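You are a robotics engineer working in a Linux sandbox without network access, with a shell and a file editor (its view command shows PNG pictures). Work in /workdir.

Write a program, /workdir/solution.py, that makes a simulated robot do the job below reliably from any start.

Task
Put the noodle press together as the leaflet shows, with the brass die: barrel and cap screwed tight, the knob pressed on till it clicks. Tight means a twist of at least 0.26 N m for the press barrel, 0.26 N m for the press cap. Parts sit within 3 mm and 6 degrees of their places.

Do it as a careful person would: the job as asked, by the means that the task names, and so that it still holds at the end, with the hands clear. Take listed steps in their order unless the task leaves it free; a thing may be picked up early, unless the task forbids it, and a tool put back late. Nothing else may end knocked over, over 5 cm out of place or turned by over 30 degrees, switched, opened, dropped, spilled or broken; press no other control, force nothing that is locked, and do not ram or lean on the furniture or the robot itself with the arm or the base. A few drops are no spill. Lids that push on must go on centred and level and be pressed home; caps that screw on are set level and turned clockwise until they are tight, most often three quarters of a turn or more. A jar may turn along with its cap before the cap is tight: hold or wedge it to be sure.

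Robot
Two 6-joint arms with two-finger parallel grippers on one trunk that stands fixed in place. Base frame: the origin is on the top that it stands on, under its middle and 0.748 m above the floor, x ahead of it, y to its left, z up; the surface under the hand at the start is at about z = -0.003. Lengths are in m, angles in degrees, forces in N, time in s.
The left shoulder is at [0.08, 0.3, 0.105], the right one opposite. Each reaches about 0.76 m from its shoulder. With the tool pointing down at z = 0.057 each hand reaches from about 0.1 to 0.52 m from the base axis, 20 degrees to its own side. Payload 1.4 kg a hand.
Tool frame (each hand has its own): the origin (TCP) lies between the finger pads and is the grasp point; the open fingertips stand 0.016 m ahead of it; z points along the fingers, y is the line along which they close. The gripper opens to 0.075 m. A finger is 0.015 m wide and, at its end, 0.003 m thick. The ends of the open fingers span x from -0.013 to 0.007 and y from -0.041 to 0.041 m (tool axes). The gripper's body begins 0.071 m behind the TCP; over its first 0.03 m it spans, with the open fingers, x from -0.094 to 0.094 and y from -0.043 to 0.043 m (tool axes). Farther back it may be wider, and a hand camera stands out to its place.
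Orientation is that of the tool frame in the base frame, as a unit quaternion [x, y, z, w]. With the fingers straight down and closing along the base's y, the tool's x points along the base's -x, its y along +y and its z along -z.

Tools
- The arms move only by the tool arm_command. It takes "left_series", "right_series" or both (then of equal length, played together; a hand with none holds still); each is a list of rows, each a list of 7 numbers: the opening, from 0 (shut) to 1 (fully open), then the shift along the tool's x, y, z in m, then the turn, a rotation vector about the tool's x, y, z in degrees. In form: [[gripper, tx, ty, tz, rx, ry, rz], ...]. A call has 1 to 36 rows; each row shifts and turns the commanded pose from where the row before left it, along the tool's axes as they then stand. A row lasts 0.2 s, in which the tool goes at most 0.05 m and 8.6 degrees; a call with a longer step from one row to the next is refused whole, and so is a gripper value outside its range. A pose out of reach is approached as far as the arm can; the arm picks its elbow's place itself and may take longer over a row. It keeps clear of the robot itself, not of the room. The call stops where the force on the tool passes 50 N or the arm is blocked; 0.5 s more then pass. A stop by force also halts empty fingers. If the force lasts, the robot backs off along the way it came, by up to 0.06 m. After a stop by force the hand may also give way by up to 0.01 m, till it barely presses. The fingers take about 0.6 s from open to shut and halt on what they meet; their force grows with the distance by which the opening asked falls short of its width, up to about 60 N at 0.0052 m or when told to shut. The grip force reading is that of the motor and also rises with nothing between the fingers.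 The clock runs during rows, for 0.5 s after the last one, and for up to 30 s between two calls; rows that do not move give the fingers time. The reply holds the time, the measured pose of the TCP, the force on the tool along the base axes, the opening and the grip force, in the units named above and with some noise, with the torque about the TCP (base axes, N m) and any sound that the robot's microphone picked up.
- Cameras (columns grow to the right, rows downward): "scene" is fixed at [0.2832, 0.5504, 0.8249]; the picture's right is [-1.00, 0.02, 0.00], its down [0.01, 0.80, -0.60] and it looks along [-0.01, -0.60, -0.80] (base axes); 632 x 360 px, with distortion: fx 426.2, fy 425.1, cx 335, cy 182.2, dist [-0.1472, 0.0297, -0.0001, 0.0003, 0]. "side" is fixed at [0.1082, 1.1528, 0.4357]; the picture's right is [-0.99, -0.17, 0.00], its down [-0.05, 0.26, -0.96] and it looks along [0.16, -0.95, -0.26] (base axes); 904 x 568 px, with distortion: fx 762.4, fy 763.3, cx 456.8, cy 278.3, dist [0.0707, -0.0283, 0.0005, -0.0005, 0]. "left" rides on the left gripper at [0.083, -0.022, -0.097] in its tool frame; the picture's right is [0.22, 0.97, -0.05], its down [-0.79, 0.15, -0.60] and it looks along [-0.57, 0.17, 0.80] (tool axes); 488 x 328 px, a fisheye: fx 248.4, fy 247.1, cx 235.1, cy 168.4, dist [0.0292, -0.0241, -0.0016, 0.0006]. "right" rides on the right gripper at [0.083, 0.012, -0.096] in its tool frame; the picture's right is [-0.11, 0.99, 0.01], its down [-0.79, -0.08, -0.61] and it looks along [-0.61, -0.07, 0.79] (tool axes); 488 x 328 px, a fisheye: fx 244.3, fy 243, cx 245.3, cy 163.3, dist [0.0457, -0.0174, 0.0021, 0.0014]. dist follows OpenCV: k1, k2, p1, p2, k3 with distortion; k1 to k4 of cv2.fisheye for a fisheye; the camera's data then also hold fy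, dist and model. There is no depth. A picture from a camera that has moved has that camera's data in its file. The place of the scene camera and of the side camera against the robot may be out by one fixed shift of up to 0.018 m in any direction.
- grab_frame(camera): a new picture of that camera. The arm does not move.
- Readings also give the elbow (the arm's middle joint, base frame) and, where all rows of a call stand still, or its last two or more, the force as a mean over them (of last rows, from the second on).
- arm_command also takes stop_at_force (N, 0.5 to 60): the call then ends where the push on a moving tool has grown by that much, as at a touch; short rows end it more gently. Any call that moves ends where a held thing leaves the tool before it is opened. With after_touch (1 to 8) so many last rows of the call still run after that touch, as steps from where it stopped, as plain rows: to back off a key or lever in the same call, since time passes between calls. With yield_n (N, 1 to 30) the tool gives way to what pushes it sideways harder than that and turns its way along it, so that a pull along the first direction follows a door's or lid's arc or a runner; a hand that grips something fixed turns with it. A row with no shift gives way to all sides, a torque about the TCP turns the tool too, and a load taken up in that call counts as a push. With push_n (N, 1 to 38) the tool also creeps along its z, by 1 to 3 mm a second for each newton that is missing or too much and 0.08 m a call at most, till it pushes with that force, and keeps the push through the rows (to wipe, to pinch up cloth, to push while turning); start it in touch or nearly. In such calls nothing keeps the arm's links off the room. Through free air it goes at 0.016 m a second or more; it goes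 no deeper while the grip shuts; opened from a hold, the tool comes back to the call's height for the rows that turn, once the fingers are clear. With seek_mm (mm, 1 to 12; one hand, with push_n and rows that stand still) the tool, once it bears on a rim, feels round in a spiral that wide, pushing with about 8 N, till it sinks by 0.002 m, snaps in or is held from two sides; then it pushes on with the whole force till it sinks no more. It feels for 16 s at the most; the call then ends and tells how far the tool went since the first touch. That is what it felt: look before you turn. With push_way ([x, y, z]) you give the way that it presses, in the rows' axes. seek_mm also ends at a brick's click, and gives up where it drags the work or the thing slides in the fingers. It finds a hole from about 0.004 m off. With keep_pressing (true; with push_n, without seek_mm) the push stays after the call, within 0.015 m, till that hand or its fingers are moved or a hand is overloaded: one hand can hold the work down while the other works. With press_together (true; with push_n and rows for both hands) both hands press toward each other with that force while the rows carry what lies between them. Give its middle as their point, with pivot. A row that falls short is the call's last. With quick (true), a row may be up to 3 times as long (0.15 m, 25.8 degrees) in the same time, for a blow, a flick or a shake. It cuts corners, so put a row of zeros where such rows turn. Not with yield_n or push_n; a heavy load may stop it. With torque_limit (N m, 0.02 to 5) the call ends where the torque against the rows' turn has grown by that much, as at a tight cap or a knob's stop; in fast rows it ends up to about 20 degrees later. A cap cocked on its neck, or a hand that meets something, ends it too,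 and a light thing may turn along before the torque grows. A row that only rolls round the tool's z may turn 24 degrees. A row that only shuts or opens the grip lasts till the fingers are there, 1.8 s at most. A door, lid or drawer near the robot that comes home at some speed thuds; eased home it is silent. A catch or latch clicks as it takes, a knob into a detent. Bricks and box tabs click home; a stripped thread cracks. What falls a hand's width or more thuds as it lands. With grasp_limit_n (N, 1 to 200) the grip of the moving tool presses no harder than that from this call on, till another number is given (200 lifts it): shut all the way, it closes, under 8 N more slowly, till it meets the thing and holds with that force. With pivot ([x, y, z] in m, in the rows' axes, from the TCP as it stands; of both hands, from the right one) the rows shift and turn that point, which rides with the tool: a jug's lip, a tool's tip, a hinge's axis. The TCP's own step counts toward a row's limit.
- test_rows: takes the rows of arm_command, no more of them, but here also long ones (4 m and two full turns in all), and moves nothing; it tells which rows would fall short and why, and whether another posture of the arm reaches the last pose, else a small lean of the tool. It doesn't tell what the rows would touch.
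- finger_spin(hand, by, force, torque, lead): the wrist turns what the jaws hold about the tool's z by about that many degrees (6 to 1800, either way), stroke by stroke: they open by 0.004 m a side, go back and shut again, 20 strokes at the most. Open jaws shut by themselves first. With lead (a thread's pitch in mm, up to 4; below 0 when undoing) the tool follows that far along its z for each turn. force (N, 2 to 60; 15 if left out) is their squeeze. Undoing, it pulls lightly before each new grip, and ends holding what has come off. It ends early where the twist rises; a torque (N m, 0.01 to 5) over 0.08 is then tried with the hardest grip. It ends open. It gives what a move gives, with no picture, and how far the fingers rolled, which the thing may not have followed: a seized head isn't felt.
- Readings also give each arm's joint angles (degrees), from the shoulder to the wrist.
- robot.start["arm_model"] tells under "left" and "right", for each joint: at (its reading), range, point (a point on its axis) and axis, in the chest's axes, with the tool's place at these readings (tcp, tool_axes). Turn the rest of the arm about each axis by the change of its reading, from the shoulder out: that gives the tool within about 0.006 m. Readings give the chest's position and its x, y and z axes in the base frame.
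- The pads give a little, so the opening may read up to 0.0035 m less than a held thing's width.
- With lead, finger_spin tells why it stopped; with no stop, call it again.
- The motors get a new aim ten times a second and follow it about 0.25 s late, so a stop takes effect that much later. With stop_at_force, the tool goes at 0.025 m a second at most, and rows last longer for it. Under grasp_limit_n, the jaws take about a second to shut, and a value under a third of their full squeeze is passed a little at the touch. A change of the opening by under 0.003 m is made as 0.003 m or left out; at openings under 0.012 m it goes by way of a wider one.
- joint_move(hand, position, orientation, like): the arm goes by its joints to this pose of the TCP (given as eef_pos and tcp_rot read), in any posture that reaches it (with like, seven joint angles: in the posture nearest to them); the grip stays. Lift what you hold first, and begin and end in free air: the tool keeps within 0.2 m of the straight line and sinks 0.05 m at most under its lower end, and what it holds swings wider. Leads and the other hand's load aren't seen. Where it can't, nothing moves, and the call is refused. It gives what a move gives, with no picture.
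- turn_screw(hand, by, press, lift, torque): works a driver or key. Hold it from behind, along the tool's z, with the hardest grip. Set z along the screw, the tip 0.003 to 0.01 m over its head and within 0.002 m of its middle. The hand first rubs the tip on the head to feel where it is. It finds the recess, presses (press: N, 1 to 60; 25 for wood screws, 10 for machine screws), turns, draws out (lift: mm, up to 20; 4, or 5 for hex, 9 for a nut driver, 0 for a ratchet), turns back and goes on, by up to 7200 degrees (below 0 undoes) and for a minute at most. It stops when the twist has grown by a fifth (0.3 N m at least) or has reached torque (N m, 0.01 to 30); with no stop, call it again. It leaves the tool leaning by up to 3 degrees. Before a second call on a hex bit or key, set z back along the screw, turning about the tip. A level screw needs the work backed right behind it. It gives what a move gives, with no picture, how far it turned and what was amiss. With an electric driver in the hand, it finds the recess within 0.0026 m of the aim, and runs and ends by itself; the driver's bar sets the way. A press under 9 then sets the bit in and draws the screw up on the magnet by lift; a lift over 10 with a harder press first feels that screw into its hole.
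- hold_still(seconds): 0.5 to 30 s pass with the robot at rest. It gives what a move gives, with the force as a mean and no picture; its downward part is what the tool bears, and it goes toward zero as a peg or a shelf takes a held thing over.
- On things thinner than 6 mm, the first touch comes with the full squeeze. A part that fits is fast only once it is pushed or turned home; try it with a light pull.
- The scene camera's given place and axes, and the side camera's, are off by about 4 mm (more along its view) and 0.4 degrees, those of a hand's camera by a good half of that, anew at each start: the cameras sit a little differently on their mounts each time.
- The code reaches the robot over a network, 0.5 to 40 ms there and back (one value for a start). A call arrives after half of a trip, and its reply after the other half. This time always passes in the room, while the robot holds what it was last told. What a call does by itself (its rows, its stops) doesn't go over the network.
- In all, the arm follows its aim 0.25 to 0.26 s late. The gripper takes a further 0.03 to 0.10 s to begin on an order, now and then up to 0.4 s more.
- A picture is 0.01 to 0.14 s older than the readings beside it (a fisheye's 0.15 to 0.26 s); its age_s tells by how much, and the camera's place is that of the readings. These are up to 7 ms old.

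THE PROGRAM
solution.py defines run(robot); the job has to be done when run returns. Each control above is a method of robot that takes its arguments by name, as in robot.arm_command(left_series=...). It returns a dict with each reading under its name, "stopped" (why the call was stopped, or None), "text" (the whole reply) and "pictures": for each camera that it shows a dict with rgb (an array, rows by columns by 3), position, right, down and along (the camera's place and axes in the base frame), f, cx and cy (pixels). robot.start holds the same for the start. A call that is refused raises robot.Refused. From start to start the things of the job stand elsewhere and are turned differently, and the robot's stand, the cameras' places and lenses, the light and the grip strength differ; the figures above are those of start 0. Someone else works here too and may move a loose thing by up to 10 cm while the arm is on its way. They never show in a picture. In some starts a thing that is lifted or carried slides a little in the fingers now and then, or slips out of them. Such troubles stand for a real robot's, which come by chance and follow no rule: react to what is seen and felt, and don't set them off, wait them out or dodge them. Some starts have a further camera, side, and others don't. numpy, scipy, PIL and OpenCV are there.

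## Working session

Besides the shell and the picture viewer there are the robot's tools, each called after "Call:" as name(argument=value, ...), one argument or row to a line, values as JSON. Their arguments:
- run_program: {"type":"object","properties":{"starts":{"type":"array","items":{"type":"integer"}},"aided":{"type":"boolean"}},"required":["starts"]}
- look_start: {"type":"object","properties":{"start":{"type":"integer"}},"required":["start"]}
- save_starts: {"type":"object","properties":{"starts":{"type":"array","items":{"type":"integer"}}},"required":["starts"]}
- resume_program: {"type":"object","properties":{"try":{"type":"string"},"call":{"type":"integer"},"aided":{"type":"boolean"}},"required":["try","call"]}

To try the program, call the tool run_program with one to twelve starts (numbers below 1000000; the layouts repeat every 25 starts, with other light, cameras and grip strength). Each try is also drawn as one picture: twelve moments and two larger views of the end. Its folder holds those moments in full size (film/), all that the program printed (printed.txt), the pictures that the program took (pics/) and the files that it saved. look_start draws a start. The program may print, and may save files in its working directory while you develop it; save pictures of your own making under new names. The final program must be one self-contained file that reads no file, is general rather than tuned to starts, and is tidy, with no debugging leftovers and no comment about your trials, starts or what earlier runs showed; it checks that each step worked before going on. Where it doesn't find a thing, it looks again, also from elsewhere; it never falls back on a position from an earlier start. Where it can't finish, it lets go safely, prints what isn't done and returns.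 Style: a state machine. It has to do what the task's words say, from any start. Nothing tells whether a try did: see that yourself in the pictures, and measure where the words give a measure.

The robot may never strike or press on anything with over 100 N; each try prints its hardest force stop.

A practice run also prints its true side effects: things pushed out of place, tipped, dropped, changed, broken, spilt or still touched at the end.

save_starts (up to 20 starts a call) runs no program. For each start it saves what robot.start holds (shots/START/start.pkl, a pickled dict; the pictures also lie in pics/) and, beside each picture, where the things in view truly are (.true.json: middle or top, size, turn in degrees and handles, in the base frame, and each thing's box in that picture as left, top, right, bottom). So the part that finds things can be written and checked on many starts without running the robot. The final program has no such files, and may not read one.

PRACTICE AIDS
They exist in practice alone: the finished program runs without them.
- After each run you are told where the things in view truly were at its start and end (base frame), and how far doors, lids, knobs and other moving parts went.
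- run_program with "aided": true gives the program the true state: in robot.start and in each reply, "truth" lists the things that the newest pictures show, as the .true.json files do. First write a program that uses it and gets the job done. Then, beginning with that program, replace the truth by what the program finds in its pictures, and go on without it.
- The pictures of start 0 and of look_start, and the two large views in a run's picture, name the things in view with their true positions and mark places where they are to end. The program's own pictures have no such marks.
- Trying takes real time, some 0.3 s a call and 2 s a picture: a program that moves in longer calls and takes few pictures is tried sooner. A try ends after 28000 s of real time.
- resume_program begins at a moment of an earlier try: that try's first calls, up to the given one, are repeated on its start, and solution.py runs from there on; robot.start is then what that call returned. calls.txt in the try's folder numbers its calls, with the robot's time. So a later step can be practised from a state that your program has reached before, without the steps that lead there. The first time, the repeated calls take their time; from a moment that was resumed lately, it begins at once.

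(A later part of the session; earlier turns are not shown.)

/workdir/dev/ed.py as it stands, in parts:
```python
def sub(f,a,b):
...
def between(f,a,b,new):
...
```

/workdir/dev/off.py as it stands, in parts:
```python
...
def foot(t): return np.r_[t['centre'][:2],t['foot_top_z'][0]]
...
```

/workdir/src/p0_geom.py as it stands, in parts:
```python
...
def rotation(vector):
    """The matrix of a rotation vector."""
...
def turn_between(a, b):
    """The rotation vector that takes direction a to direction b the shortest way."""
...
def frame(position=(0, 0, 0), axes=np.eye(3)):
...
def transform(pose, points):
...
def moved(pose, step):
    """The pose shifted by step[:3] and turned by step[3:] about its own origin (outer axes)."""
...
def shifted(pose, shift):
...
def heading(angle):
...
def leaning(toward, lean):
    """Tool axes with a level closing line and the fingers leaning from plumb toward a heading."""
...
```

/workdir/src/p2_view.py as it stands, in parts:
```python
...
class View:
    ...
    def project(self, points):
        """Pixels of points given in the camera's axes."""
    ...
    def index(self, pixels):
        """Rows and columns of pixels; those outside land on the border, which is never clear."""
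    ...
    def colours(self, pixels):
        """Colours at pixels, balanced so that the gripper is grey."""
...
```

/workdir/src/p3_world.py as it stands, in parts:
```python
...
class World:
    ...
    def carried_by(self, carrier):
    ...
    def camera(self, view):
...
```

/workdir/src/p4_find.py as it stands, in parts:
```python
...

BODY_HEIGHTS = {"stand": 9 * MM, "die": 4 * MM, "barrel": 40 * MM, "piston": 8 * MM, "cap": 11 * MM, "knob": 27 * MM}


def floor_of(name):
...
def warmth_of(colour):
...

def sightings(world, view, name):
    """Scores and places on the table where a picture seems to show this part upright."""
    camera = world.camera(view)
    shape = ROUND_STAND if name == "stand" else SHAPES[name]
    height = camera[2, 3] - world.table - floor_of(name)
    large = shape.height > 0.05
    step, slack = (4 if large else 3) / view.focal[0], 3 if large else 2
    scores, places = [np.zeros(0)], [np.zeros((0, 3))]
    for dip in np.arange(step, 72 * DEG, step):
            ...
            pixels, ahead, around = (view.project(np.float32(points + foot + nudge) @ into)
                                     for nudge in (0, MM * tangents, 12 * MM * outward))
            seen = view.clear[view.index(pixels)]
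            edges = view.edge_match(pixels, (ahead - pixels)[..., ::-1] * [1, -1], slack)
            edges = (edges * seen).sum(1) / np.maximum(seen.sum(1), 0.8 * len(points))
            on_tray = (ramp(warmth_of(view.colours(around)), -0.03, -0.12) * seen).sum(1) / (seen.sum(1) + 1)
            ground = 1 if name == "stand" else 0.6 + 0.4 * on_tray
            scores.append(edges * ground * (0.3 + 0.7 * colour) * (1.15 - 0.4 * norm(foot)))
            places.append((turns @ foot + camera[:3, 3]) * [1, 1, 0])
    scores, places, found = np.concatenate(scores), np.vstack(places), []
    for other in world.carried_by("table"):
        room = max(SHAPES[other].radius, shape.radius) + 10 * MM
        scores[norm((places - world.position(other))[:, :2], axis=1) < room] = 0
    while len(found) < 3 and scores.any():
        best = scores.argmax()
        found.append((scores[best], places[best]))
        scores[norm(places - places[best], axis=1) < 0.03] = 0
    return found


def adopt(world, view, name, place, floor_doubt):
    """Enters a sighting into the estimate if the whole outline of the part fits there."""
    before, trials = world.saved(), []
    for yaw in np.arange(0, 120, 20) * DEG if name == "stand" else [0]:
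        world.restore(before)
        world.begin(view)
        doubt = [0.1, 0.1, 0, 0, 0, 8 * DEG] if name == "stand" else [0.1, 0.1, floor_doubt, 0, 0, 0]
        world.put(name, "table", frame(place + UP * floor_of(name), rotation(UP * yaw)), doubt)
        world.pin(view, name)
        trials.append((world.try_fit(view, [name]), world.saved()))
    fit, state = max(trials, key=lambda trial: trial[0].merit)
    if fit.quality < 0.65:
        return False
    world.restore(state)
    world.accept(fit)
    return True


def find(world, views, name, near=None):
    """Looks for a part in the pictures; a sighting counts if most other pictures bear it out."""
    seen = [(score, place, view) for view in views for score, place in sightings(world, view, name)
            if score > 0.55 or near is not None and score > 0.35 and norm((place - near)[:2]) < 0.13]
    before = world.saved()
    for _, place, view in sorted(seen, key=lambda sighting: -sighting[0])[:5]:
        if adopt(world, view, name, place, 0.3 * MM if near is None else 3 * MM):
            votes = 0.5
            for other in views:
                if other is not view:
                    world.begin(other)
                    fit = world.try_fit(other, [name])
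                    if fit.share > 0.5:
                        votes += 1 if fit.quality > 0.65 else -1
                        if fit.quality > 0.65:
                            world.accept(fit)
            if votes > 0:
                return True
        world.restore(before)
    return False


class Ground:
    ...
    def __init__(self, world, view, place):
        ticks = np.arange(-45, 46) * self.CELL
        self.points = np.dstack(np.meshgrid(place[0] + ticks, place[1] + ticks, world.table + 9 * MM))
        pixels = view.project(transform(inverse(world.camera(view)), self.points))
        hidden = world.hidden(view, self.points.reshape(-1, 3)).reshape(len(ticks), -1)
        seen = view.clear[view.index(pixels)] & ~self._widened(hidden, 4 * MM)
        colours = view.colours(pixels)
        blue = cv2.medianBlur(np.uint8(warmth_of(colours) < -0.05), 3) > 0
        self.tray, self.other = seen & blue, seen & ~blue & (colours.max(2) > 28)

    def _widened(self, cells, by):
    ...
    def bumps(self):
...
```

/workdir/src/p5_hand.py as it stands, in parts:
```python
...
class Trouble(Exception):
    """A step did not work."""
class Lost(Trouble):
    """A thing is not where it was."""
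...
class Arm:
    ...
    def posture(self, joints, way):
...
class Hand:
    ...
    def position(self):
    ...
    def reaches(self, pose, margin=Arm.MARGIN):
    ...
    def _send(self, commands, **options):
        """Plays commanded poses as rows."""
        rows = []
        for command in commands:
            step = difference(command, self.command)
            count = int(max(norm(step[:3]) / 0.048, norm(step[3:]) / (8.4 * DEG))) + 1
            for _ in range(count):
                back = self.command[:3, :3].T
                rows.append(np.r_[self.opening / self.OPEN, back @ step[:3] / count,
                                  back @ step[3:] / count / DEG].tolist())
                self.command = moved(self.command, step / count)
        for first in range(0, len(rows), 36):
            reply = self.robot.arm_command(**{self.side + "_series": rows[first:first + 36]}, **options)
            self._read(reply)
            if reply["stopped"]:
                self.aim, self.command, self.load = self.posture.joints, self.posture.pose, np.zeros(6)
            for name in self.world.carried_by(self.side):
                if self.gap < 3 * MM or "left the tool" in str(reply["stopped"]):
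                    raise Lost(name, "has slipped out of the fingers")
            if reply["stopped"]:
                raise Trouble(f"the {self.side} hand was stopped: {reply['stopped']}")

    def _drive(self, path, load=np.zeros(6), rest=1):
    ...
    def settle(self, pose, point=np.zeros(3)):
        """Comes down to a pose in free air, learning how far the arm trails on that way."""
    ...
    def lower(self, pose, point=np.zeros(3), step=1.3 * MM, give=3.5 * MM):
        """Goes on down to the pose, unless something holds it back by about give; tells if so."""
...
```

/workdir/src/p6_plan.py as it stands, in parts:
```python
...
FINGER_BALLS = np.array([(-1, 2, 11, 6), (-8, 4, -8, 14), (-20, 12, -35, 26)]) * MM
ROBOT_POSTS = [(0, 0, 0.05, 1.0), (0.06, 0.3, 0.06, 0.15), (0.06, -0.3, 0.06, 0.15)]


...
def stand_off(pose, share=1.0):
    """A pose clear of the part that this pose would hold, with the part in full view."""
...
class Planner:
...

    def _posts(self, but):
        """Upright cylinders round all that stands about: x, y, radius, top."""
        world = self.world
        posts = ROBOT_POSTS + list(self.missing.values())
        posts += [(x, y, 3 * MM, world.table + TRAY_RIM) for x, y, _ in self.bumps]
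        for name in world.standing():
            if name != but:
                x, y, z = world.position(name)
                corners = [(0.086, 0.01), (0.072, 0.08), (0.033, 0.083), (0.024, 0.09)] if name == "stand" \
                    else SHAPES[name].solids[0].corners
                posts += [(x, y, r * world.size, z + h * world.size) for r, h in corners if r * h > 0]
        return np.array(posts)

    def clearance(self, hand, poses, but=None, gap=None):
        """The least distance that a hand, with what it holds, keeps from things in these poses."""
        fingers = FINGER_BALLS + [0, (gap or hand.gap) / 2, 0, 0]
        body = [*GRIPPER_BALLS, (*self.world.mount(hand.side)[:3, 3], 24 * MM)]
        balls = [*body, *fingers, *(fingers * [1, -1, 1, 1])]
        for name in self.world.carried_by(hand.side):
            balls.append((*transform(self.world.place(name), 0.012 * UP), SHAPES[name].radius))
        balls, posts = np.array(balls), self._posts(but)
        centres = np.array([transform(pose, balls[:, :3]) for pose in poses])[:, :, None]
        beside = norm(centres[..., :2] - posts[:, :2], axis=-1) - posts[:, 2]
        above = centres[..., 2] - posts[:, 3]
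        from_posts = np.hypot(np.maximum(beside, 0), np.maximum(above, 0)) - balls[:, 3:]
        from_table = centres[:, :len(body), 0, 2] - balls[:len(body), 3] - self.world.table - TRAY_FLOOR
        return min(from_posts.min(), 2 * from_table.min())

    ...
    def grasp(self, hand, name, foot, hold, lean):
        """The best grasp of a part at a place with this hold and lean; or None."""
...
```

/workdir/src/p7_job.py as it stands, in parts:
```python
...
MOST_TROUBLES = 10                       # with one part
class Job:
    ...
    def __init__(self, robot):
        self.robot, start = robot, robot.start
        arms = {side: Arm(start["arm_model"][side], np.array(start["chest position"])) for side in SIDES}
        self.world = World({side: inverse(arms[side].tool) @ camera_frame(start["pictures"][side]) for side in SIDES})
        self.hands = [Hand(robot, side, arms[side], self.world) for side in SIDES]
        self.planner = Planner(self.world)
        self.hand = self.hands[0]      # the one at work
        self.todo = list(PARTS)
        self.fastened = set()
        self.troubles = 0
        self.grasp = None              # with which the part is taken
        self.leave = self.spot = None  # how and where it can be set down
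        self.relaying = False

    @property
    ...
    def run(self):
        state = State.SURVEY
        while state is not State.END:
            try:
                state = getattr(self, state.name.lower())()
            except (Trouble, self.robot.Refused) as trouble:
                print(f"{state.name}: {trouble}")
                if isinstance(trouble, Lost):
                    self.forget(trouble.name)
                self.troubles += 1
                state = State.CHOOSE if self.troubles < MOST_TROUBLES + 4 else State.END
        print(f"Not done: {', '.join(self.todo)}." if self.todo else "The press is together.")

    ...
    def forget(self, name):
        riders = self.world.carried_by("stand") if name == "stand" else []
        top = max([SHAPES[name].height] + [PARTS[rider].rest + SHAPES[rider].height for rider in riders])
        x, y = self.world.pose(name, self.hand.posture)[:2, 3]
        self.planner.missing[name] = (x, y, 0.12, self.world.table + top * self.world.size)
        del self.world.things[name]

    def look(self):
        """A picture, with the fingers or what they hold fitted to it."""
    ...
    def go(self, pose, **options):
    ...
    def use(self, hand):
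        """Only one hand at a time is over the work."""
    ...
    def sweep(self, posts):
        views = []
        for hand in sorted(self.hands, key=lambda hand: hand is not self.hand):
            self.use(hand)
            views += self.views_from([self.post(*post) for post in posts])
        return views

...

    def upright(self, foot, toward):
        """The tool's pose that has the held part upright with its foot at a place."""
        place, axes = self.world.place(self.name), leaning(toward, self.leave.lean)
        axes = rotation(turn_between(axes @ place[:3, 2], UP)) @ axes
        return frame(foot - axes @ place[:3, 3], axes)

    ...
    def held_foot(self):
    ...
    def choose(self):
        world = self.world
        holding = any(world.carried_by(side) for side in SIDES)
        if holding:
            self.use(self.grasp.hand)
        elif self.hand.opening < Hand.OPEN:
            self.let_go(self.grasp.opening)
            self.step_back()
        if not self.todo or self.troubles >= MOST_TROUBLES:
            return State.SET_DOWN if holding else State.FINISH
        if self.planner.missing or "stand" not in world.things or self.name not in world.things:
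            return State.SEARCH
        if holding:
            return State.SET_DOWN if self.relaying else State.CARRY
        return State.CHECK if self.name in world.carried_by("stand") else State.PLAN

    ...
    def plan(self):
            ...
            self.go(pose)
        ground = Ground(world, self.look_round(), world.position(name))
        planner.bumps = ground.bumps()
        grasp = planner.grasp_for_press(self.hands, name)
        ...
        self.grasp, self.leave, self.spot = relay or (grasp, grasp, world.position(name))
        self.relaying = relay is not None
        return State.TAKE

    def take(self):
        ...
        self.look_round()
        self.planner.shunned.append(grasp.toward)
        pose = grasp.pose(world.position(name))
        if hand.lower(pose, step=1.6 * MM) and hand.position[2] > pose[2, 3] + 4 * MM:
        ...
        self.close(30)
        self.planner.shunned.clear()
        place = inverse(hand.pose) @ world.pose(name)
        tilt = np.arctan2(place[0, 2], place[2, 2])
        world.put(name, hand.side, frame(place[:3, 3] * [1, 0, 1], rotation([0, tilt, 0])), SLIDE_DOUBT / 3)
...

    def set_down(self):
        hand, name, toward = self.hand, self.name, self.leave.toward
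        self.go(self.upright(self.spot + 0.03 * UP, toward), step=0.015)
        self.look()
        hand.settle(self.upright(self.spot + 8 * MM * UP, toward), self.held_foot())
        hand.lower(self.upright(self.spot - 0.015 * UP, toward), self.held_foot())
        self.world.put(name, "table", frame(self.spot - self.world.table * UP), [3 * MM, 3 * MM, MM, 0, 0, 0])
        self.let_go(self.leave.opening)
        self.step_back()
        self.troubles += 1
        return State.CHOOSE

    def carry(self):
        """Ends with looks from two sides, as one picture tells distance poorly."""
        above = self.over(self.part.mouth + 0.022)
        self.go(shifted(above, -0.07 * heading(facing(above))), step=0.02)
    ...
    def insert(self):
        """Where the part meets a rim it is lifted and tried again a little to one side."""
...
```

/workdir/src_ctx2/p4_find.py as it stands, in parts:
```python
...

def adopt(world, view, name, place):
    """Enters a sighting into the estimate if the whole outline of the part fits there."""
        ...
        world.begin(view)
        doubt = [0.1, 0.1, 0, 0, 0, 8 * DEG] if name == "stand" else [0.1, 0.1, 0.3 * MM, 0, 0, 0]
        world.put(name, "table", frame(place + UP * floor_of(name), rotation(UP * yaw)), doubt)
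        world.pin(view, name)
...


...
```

View /tmp/m.png

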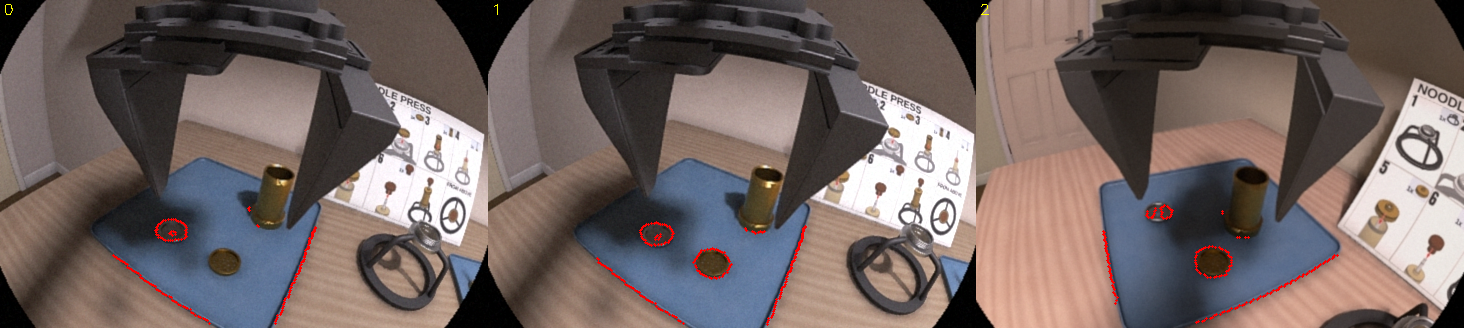

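```bash
cd /workdir && cat dev/ed.py && cat > /tmp/e.py <<'E'
import sys; sys.path.insert(0,'/workdir/dev')
from ed import *
sub('p5_hand.py','''            if reply["stopped"]:
                self.aim, self.command, self.load = self.posture.joints, self.posture.pose, np.zeros(6)
            for name in self.world.carried_by(self.side):
                if self.gap < 3 * MM or "left the tool" in str(reply["stopped"]):
                    raise Lost(name, "has slipped out of the fingers")
            if reply["stopped"]:
                raise Trouble(f"the {self.side} hand was stopped: {reply['stopped']}")
''','''            stopped = reply["stopped"] or "".join(line for line in reply["text"].splitlines() if "out of reach" in line)
            if stopped:
                self.aim, self.load = self.posture.joints, np.zeros(6)
                self.command = self.posture.pose if reply["stopped"] else moved(self.posture.pose, self.trim)
            for name in self.world.carried_by(self.side):
                if self.gap < 3 * MM or "left the tool" in stopped:
                    raise Lost(name, "has slipped out of the fingers")
            if stopped:
                raise Trouble(stopped)
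''')
sub('p6_plan.py','''ROBOT_POSTS = [(0, 0, 0.05, 1.0), (0.06, 0.3, 0.06, 0.15), (0.06, -0.3, 0.06, 0.15)]
''','''# As the left hand meets them: the robot's middle, the foot of its own arm, and the other arm when parked.
ROBOT_POSTS = np.array([(0, 0, 0.05, 1), (0.06, 0.3, 0.06, 0.15), (0.06, -0.3, 0.08, 0.42), (0.02, -0.25, 0.08, 0.42)])
''')
sub('p6_plan.py','''    def _posts(self, but):''','''    def _posts(self, hand, but):''')
sub('p6_plan.py','''posts = ROBOT_POSTS + list(self.missing.values())''','''posts = [*ROBOT_POSTS * [1, np.sign(hand.arm.foot[1]), 1, 1], *self.missing.values()]''')
sub('p6_plan.py','self._posts(but)','self._posts(hand, but)')
# floor by colour
sub('p4_find.py','''            places.append((turns @ foot + camera[:3, 3]) * [1, 1, 0])
''','''            farther = 1 + (on_tray < 0.25) * floor_of(name) / height
            places.append(camera[:3, 3] + turns @ foot * farther[:, None] - world.table * UP)
''')
sub('p4_find.py','def adopt(world, view, name, place, floor_doubt):','def adopt(world, view, name, place):')
sub('p4_find.py','''[0.1, 0.1, floor_doubt, 0, 0, 0]
        world.put(name, "table", frame(place + UP * floor_of(name), rotation(UP * yaw)), doubt)''','''[0.1, 0.1, 0.3 * MM, 0, 0, 0]
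        world.put(name, "table", frame(place, rotation(UP * yaw)), doubt)''')
sub('p4_find.py','adopt(world, view, name, place, 0.3 * MM if near is None else 3 * MM)','adopt(world, view, name, place)')
sub('p4_find.py','''        seen = view.clear[view.index(pixels)] & ~self._widened(hidden, 4 * MM)
''','''        for name in world.carried_by("table"):
            hidden |= norm((self.points - world.position(name))[..., :2], axis=2) < SHAPES[name].radius * world.size
        seen = view.clear[view.index(pixels)] & ~self._widened(hidden, 4 * MM)
''')
E
python3 /tmp/e.py
```

```text
def sub(f,a,b):
    f='/workdir/'+f; s=open(f).read(); assert s.count(a)==1,(f,a,s.count(a)); open(f,'w').write(s.replace(a,b))
def between(f,a,b,new):
    f='/workdir/'+f; s=open(f).read(); assert s.count(a)==1,(f,a,s.count(a)); i=s.index(a); j=s.index(b,i+1) if b else len(s); open(f,'w').write(s[:i]+new+s[j:])Traceback (most recent call last):
  File "/tmp/e.py", line 3, in <module>
    sub('p5_hand.py','''            if reply["stopped"]:
    ~~~^^^^^^^^^^^^^^^^^^^^^^^^^^^^^^^^^^^^^^^^^^^^^^^^^
                    self.aim, self.command, self.load = self.posture.joints, self.posture.pose, np.zeros(6)
                    ^^^^^^^^^^^^^^^^^^^^^^^^^^^^^^^^^^^^^^^^^^^^^^^^^^^^^^^^^^^^^^^^^^^^^^^^^^^^^^^^^^^^^^^
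    ...<13 lines>...
                    raise Trouble(stopped)
                    ^^^^^^^^^^^^^^^^^^^^^^
    ''')
    ^^^^
  File "/workdir/dev/ed.py", line 2, in sub
    f='/workdir/'+f; s=open(f).read(); assert s.count(a)==1,(f,a,s.count(a)); open(f,'w').write(s.replace(a,b))
                       ~~~~^^^
FileNotFoundError: [Errno 2] No such file or directory: '/workdir/p5_hand.py'
```

```bash
cd /workdir && sed -i "s#f='/workdir/'+f;#f='/workdir/'+(f if '/' in f else 'src/'+f);#" dev/ed.py && python3 - <<'E'
s=open('/tmp/e.py').read()
a=s.index("# floor by colour"); b=s.index("sub('p4_find.py','def adopt")
s=s[:a]+s[b:]
open('/tmp/e.py','w').write(s)
E
python3 /tmp/e.py && cat > /tmp/e2.py <<'E'
import sys; sys.path.insert(0,'/workdir/dev')
from ed import *
sub('p4_find.py','''def sightings(world, view, name):''','''def grounded(world, view, name, place):
    """Where a part that shows over this place stands: on a tray if there is blue round it, else lower."""
    camera, foot = world.camera(view), place + (world.table + floor_of(name)) * UP
    ring = [foot + (SHAPES[name].radius + 8 * MM) * heading(angle) for angle in np.arange(24) * 15 * DEG]
    pixels = view.project(transform(inverse(camera), ring))
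    if not np.any(view.clear[view.index(pixels)] & (warmth_of(view.colours(pixels)) < BLUE)):
        ray = foot - camera[:3, 3]
        foot -= ray / ray[2] * floor_of(name)
    return foot - world.table * UP


def sightings(world, view, name):''')
sub('p4_find.py','found.append((scores[best], places[best]))','found.append((scores[best], grounded(world, view, name, places[best])))')
sub('p4_find.py','warmth_of(colours) < -0.05','warmth_of(colours) < BLUE')
sub('p4_find.py','''"knob": 27 * MM}
''','''"knob": 27 * MM}
BLUE = -0.05               # the warmth of colour below which something is a tray
''')
# job
sub('p7_job.py','''                if isinstance(trouble, Lost):
                    self.forget(trouble.name)
''','''                if isinstance(trouble, Lost):
                    self.forget(trouble.name)
                else:
                    self.to_tray = True
''')
sub('p7_job.py','''        self.relaying = False
''','''        self.to_tray = False           # whether it goes there rather than to the press
''')
sub('p7_job.py','State.SET_DOWN if self.relaying else','State.SET_DOWN if self.to_tray else')
sub('p7_job.py','self.relaying = relay is not None','self.to_tray = relay is not None')
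sub('p7_job.py','''        del self.world.things[name]
''','''        self.planner.shunned.clear()
        del self.world.things[name]
''')
sub('p7_job.py','''        self.planner.shunned.append(grasp.toward)
        pose = grasp''','''        pose = grasp''')
sub('p7_job.py','''        self.use(hand)
        self.go(stand_off(grasp.pose''','''        self.use(hand)
        self.planner.shunned.append(grasp.toward)
        self.go(stand_off(grasp.pose''')
sub('p7_job.py','planner.bumps = ground.bumps()','planner.bumps = ground.bumps() if self.troubles < MOST_TROUBLES / 2 else []')
sub('p7_job.py','''    def upright(self, foot, toward):
        """The tool's pose that has the held part upright with its foot at a place."""
        place, axes = self.world.place(self.name), leaning(toward, self.leave.lean)
        axes = rotation(turn_between(axes @ place[:3, 2], UP)) @ axes
''','''    def upright(self, foot, toward, share=1.0):
        """The tool's pose that has the held part's foot at a place, and that share of its tilt undone."""
        place, axes = self.world.place(self.name), leaning(toward, self.leave.lean)
        axes = rotation(share * turn_between(axes @ place[:3, 2], UP)) @ axes
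''')
between('p7_job.py','    def set_down(self):','        self.world.put(name, "table"','''    def set_down(self):
        hand, name = self.hand, self.name

        def above(height):
            for share in (1, 0.7, 0.4, 0):
                pose = self.upright(self.spot, self.leave.toward, share)
                if hand.reaches(pose) and self.planner.clearance(hand, [pose]) > 0:
                    break
            return shifted(pose, height * UP)

        self.go(above(0.03), step=0.015)
        self.look()
        hand.settle(above(0.012), self.held_foot())
        hand.lower(above(-0.015), self.held_foot())
''')
E
python3 /tmp/e2.py && ./build.sh dev/log.py dev/trace.py && cd dev && python3 t8.py
```

```text
[0.3  0.34 0.01] 0.0034221690787696814 dict_keys(['stand', 'barrel', 'piston', 'cap', 'knob', 'die']) True
174 True
[0.31 0.35 0.  ] 0.003729034540123118 dict_keys(['stand', 'barrel', 'piston', 'cap', 'knob', 'die']) True
176 True
[0.36 0.53 0.  ] 0.0003004154179021385 dict_keys(['stand', 'barrel', 'piston', 'cap', 'knob', 'die']) True
153 True
```

Call:
run_program(
  starts=[5,8,16,17,18,19,20,21,22,23],
  aided=true,
)

```text
start 5: the program ran to its end; ended at 1098 s after 909 calls; force stops 0; side effects: none; picture: runs/020_start5/film.png
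truly, at the start (base frame, m): press stand middle [0.411, 0.09, 0.044], turned 85.0 degrees; brass die middle [0.25, 0.311, 0.005], turned -169.0 degrees; press piston middle [0.36, -0.181, 0.064], turned -137.0 degrees; press barrel middle [0.367, 0.359, 0.046], turned 6.0 degrees; press cap middle [0.202, -0.157, 0.011], turned 67.0 degrees; wooden knob middle [0.303, -0.297, 0.02], turned 46.0 degrees; blue tray middle [0.313, -0.225, 0.003], turned -93.0 degrees; blue tray middle [0.324, 0.38, 0.003], turned -91.0 degrees; star die middle [0.255, 0.422, 0.005], turned 179.0 degrees; noodle press leaflet middle [0.637, 0.05, 0.13], turned -94.0 degrees
truly, at the end (base frame, m): press stand middle [0.412, 0.088, 0.044], turned 82.0 degrees; brass die middle [0.411, 0.087, 0.09], turned 123.0 degrees; press piston middle [0.412, 0.088, 0.156], turned -112.0 degrees; press barrel middle [0.412, 0.088, 0.126], turned -64.0 degrees; press cap middle [0.412, 0.088, 0.172], turned 38.0 degrees; wooden knob middle [0.412, 0.088, 0.224], turned 124.0 degrees; star die middle [0.255, 0.422, 0.005], turned 179.0 degrees; blue tray middle [0.324, 0.38, 0.003], turned -91.0 degrees; blue tray middle [0.313, -0.225, 0.003], turned -93.0 degrees
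INSERT: the right hand cannot reach its goal
set down knob
The press is together.

start 8: the program ran to its end; ended at 995 s after 848 calls; force stops 0; side effects: none; picture: runs/020_start8/film.png
truly, at the start (base frame, m): press stand middle [0.354, 0.289, 0.041], turned -90.0 degrees; brass die middle [0.329, 0.529, 0.0], turned -123.0 degrees; press piston middle [0.33, -0.037, 0.061], turned -85.0 degrees; press barrel middle [0.427, 0.561, 0.043], turned -44.0 degrees; press cap middle [0.125, -0.096, 0.007], turned -135.0 degrees; wooden knob middle [0.241, 0.025, 0.015], turned 162.0 degrees; star die middle [0.337, 0.659, 0.0], turned 164.0 degrees; blue tray middle [0.393, 0.601, -0.002], turned -106.0 degrees; blue tray middle [0.251, -0.046, -0.002], turned -109.0 degrees
truly, at the end (base frame, m): press stand middle [0.356, 0.288, 0.041], turned -92.0 degrees; brass die middle [0.355, 0.288, 0.089], turned -157.0 degrees; press piston middle [0.356, 0.287, 0.157], turned -35.0 degrees; press barrel middle [0.356, 0.288, 0.126], turned -119.0 degrees; press cap middle [0.356, 0.288, 0.173], turned -81.0 degrees; wooden knob middle [0.356, 0.287, 0.228], turned -145.0 degrees; star die middle [0.337, 0.659, 0.0], turned 164.0 degrees; blue tray middle [0.393, 0.601, -0.002], turned -106.0 degrees
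TAKE: the cap is not where it was
The press is together.

start 16: the program ran to its end; ended at 1216 s after 950 calls; force stops 0; side effects: press knob is still touched; picture: runs/020_start16/film.png
truly, at the start (base frame, m): press stand middle [0.401, 0.049, 0.049], turned -106.0 degrees; brass die middle [0.311, 0.341, 0.008], turned 103.0 degrees; press piston middle [0.383, -0.176, 0.07], turned -106.0 degrees; press barrel middle [0.435, 0.311, 0.051], turned 74.0 degrees; press cap middle [0.251, -0.149, 0.014], turned -38.0 degrees; wooden knob middle [0.201, -0.296, 0.023], turned -37.0 degrees; blue tray middle [0.389, 0.383, 0.006], turned -98.0 degrees; blue tray middle [0.316, -0.255, 0.006], turned -92.0 degrees; star die middle [0.325, 0.432, 0.008], turned 172.0 degrees; noodle press leaflet middle [0.64, 0.013, 0.132], turned -95.0 degrees
truly, at the end (base frame, m): press stand middle [0.285, -0.132, 0.08], turned -24.0 degrees; brass die middle [0.261, -0.173, 0.072], turned 167.0 degrees; press piston middle [0.226, -0.233, 0.062], turned 137.0 degrees; press barrel middle [0.242, -0.206, 0.066], turned -36.0 degrees; press cap middle [0.218, -0.247, 0.059], turned -74.0 degrees; wooden knob middle [0.19, -0.295, 0.052], turned -26.0 degrees; blue tray middle [0.314, -0.264, 0.006], turned -92.0 degrees
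CHECK: the die is not home and is put on anew
PLAN: no hand gets at the knob
PRESS: stopped in row 4 (left hand): the arm was blocked; the commanded pose is now the measured one
set down knob
SET_DOWN: the knob does not show in the fingers
set down knob
SET_DOWN: the knob does not show in the fingers
set down knob
SET_DOWN: the knob does not show in the fingers
set down knob
SET_DOWN: the knob does not show in the fingers
set down knob
SET_DOWN: the knob does not show in the fingers
set down knob
SET_DOWN: the knob does not show in the fingers
set down knob
SET_DOWN: the knob does not show in the fingers
set down knob
SET_DOWN: the knob does not show in the fingers
set down knob
SET_DOWN: the knob does not show in the fingers
set down knob
SET_DOWN: the knob does not show in the fingers
set down knob
SET_DOWN: the knob does not show in the fingers
set down knob
SET_DOWN: the knob does not show in the fingers
Not done: knob.

start 17: the program ran to its end; ended at 1150 s after 972 calls; force stops 0; side effects: none; picture: runs/020_start17/film.png
truly, at the start (base frame, m): press stand middle [0.371, 0.082, 0.041], turned -87.0 degrees; brass die middle [0.302, 0.339, -0.001], turned 127.0 degrees; press piston middle [0.39, -0.17, 0.061], turned 21.0 degrees; press barrel middle [0.399, 0.356, 0.043], turned 126.0 degrees; press cap middle [0.243, -0.3, 0.005], turned 78.0 degrees; wooden knob middle [0.204, -0.15, 0.014], turned 178.0 degrees; blue tray middle [0.335, -0.228, -0.003], turned -92.0 degrees; blue tray middle [0.357, 0.41, -0.003], turned -100.0 degrees; star die middle [0.295, 0.462, -0.001], turned 170.0 degrees; noodle press leaflet middle [0.626, 0.079, 0.124], turned -92.0 degrees
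truly, at the end (base frame, m): press stand middle [0.371, 0.082, 0.041], turned -87.0 degrees; brass die middle [0.371, 0.082, 0.09], turned 68.0 degrees; press piston middle [0.371, 0.082, 0.16], turned 50.0 degrees; press barrel middle [0.371, 0.082, 0.128], turned -5.0 degrees; press cap middle [0.371, 0.082, 0.177], turned -61.0 degrees; wooden knob middle [0.371, 0.082, 0.233], turned -145.0 degrees; star die middle [0.295, 0.462, -0.001], turned 170.0 degrees; blue tray middle [0.357, 0.41, -0.003], turned -100.0 degrees; blue tray middle [0.335, -0.228, -0.003], turned -92.0 degrees
set down cap
TAKE: the cap has slipped out of the fingers
CARRY: the cap has slipped out of the fingers
The press is together.

start 18: the program ran to its end; ended at 908 s after 745 calls; force stops 0; side effects: none; picture: runs/020_start18/film.png
truly, at the start (base frame, m): press stand middle [0.358, 0.189, 0.039], turned -77.0 degrees; brass die middle [0.226, 0.41, -0.002], turned 109.0 degrees; press piston middle [0.431, -0.077, 0.059], turned -123.0 degrees; press barrel middle [0.332, 0.432, 0.041], turned 102.0 degrees; press cap middle [0.316, -0.139, 0.004], turned 83.0 degrees; wooden knob middle [0.271, -0.193, 0.013], turned 147.0 degrees; star die middle [0.211, 0.506, -0.002], turned -178.0 degrees; blue tray middle [0.283, 0.468, -0.004], turned -88.0 degrees; blue tray middle [0.356, -0.137, -0.004], turned -86.0 degrees
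truly, at the end (base frame, m): press stand middle [0.359, 0.189, 0.039], turned -78.0 degrees; brass die middle [0.359, 0.189, 0.087], turned 24.0 degrees; press piston middle [0.359, 0.189, 0.156], turned -101.0 degrees; press barrel middle [0.359, 0.189, 0.125], turned -110.0 degrees; press cap middle [0.359, 0.189, 0.172], turned -13.0 degrees; wooden knob middle [0.359, 0.189, 0.227], turned -167.0 degrees; star die middle [0.211, 0.506, -0.002], turned -178.0 degrees; blue tray middle [0.283, 0.468, -0.004], turned -88.0 degrees; blue tray middle [0.356, -0.137, -0.004], turned -86.0 degrees
The press is together.

start 19: the program ran to its end; ended at 895 s after 656 calls; force stops 4, the hardest at 65 N; side effects: none; picture: runs/020_start19/film.png
truly, at the start (base frame, m): press stand middle [0.471, 0.202, 0.041], turned -117.0 degrees; brass die middle [0.561, 0.458, 0.001], turned 36.0 degrees; press piston middle [0.325, -0.014, 0.06], turned -177.0 degrees; press barrel middle [0.666, 0.419, 0.043], turned 170.0 degrees; press cap middle [0.207, 0.039, 0.007], turned -109.0 degrees; wooden knob middle [0.16, -0.056, 0.016], turned -27.0 degrees; blue tray middle [0.257, -0.039, -0.001], turned -125.0 degrees; noodle press leaflet middle [0.66, 0.046, 0.126], turned -126.0 degrees; star die middle [0.596, 0.564, 0.001], turned 152.0 degrees
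truly, at the end (base frame, m): press stand middle [0.457, 0.201, 0.041], turned -133.0 degrees; brass die middle [0.457, 0.2, 0.088], turned -7.0 degrees; press piston middle [0.317, -0.044, 0.009], turned -140.0 degrees; press barrel middle [0.457, 0.201, 0.124], turned 88.0 degrees; press cap middle [0.194, 0.029, 0.007], turned -110.0 degrees; wooden knob middle [0.16, -0.057, 0.016], turned -27.0 degrees
INSERT: the piston does not show in the fingers
set down piston
SET_DOWN: stopped in row 3 (left hand): the force on the tool passed its limit at 56 N (the readings are from after the stop); the commanded pose is now the measured one
CHOOSE: stopped in row 3 (left hand): the force on the tool passed its limit at 65 N (the readings are from after the stop); the commanded pose is now the measured one
CHOOSE: stopped in row 3 (left hand): the force on the tool passed its limit at 54 N (the readings are from after the stop); the commanded pose is now the measured one
CHOOSE: stopped in row 3 (left hand): the force on the tool passed its limit at 60 N (the readings are from after the stop); the commanded pose is now the measured one
PLAN: the piston is not where it was
SEARCH: stopped in row 10 (right hand): the arm was blocked; the commanded pose is now the measured one
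SEARCH: stopped in row 9 (right hand): the arm was blocked (forearm on something outside); the commanded pose is now the measured one
SEARCH: stopped in row 10 (right hand): the arm was blocked; the commanded pose is now the measured one
SEARCH: stopped in row 9 (right hand): the arm was blocked (forearm on something outside); the commanded pose is now the measured one
Not done: piston, cap, knob.

start 20: the program ran to its end; ended at 1062 s after 886 calls; force stops 0; side effects: none; picture: runs/020_start20/film.png
truly, at the start (base frame, m): press stand middle [0.428, 0.12, 0.045], turned -121.0 degrees; brass die middle [0.505, 0.45, 0.005], turned -125.0 degrees; press piston middle [0.35, -0.042, 0.065], turned -160.0 degrees; press barrel middle [0.606, 0.385, 0.047], turned 160.0 degrees; press cap middle [0.221, -0.048, 0.011], turned 108.0 degrees; wooden knob middle [0.149, 0.01, 0.02], turned -75.0 degrees; blue tray middle [0.24, -0.061, 0.003], turned -126.0 degrees; blue tray middle [0.579, 0.476, 0.003], turned -125.0 degrees; star die middle [0.544, 0.549, 0.005], turned 145.0 degrees; noodle press leaflet middle [0.648, 0.04, 0.13], turned -124.0 degrees
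truly, at the end (base frame, m): press stand middle [0.426, 0.122, 0.045], turned -123.0 degrees; brass die middle [0.427, 0.121, 0.093], turned 177.0 degrees; press piston middle [0.427, 0.121, 0.161], turned -145.0 degrees; press barrel middle [0.426, 0.122, 0.13], turned 62.0 degrees; press cap middle [0.426, 0.122, 0.176], turned 71.0 degrees; wooden knob middle [0.427, 0.121, 0.23], turned -28.0 degrees; star die middle [0.544, 0.549, 0.005], turned 145.0 degrees; blue tray middle [0.24, -0.061, 0.003], turned -126.0 degrees
CARRY: the piston has slipped out of the fingers
The press is together.

start 21: the program ran to its end; ended at 1046 s after 890 calls; force stops 0; side effects: none; picture: runs/020_start21/film.png
truly, at the start (base frame, m): press stand middle [0.404, 0.125, 0.042], turned -19.0 degrees; brass die middle [0.216, 0.317, 0.001], turned 138.0 degrees; press piston middle [0.414, -0.108, 0.062], turned -37.0 degrees; press barrel middle [0.352, 0.365, 0.044], turned 106.0 degrees; press cap middle [0.342, -0.082, 0.007], turned 104.0 degrees; wooden knob middle [0.275, -0.213, 0.016], turned -31.0 degrees; blue tray middle [0.343, -0.192, -0.001], turned -84.0 degrees; blue tray middle [0.277, 0.391, -0.001], turned -84.0 degrees; star die middle [0.203, 0.424, 0.001], turned -174.0 degrees; noodle press leaflet middle [0.631, 0.105, 0.125], turned -83.0 degrees
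truly, at the end (base frame, m): press stand middle [0.403, 0.125, 0.042], turned -19.0 degrees; brass die middle [0.403, 0.125, 0.091], turned 179.0 degrees; press piston middle [0.404, 0.125, 0.16], turned -16.0 degrees; press barrel middle [0.403, 0.125, 0.129], turned -89.0 degrees; press cap middle [0.403, 0.125, 0.176], turned -18.0 degrees; wooden knob middle [0.404, 0.125, 0.232], turned 9.0 degrees; star die middle [0.203, 0.424, 0.001], turned -174.0 degrees; blue tray middle [0.277, 0.391, -0.001], turned -84.0 degrees; blue tray middle [0.343, -0.192, -0.001], turned -84.0 degrees
The press is together.

start 22: the program ran to its end; ended at 975 s after 794 calls; force stops 0; side effects: none; picture: runs/020_start22/film.png
truly, at the start (base frame, m): press stand middle [0.411, 0.095, 0.043], turned 37.0 degrees; brass die middle [0.3, 0.372, 0.001], turned 176.0 degrees; press piston middle [0.412, -0.127, 0.063], turned 116.0 degrees; press barrel middle [0.425, 0.368, 0.045], turned 50.0 degrees; press cap middle [0.276, -0.134, 0.008], turned 145.0 degrees; wooden knob middle [0.287, -0.203, 0.016], turned 127.0 degrees; blue tray middle [0.331, -0.193, -0.001], turned -93.0 degrees; blue tray middle [0.361, 0.425, -0.001], turned -90.0 degrees; star die middle [0.291, 0.464, 0.001], turned -180.0 degrees; noodle press leaflet middle [0.655, 0.101, 0.126], turned -96.0 degrees
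truly, at the end (base frame, m): press stand middle [0.41, 0.096, 0.043], turned 38.0 degrees; brass die middle [0.41, 0.095, 0.091], turned 138.0 degrees; press piston middle [0.41, 0.095, 0.161], turned 140.0 degrees; press barrel middle [0.41, 0.096, 0.129], turned 117.0 degrees; press cap middle [0.41, 0.096, 0.177], turned -59.0 degrees; wooden knob middle [0.41, 0.095, 0.232], turned 161.0 degrees; star die middle [0.291, 0.464, 0.001], turned -180.0 degrees; blue tray middle [0.361, 0.425, -0.001], turned -90.0 degrees; blue tray middle [0.331, -0.193, -0.001], turned -93.0 degrees
TAKE: the die is not where it was
The press is together.

start 23: the program ran to its end; ended at 1019 s after 862 calls; force stops 0; side effects: none; picture: runs/020_start23/film.png
truly, at the start (base frame, m): press stand middle [0.44, 0.25, 0.043], turned 130.0 degrees; brass die middle [0.357, 0.495, 0.003], turned 67.0 degrees; press piston middle [0.398, 0.002, 0.063], turned -84.0 degrees; press barrel middle [0.503, 0.477, 0.045], turned 77.0 degrees; press cap middle [0.324, 0.039, 0.009], turned 133.0 degrees; wooden knob middle [0.19, 0.021, 0.018], turned -36.0 degrees; star die middle [0.385, 0.593, 0.003], turned 166.0 degrees; blue tray middle [0.323, -0.074, 0.001], turned -96.0 degrees; blue tray middle [0.444, 0.538, 0.001], turned -104.0 degrees
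truly, at the end (base frame, m): press stand middle [0.47, 0.276, 0.043], turned 28.0 degrees; brass die middle [0.471, 0.276, 0.09], turned -63.0 degrees; press piston middle [0.471, 0.276, 0.158], turned -78.0 degrees; press barrel middle [0.47, 0.276, 0.127], turned 72.0 degrees; press cap middle [0.47, 0.276, 0.173], turned -55.0 degrees; wooden knob middle [0.471, 0.276, 0.227], turned 54.0 degrees; star die middle [0.385, 0.593, 0.003], turned 166.0 degrees; blue tray middle [0.444, 0.538, 0.001], turned -104.0 degrees
TAKE: the die is not where it was
The press is together.
```

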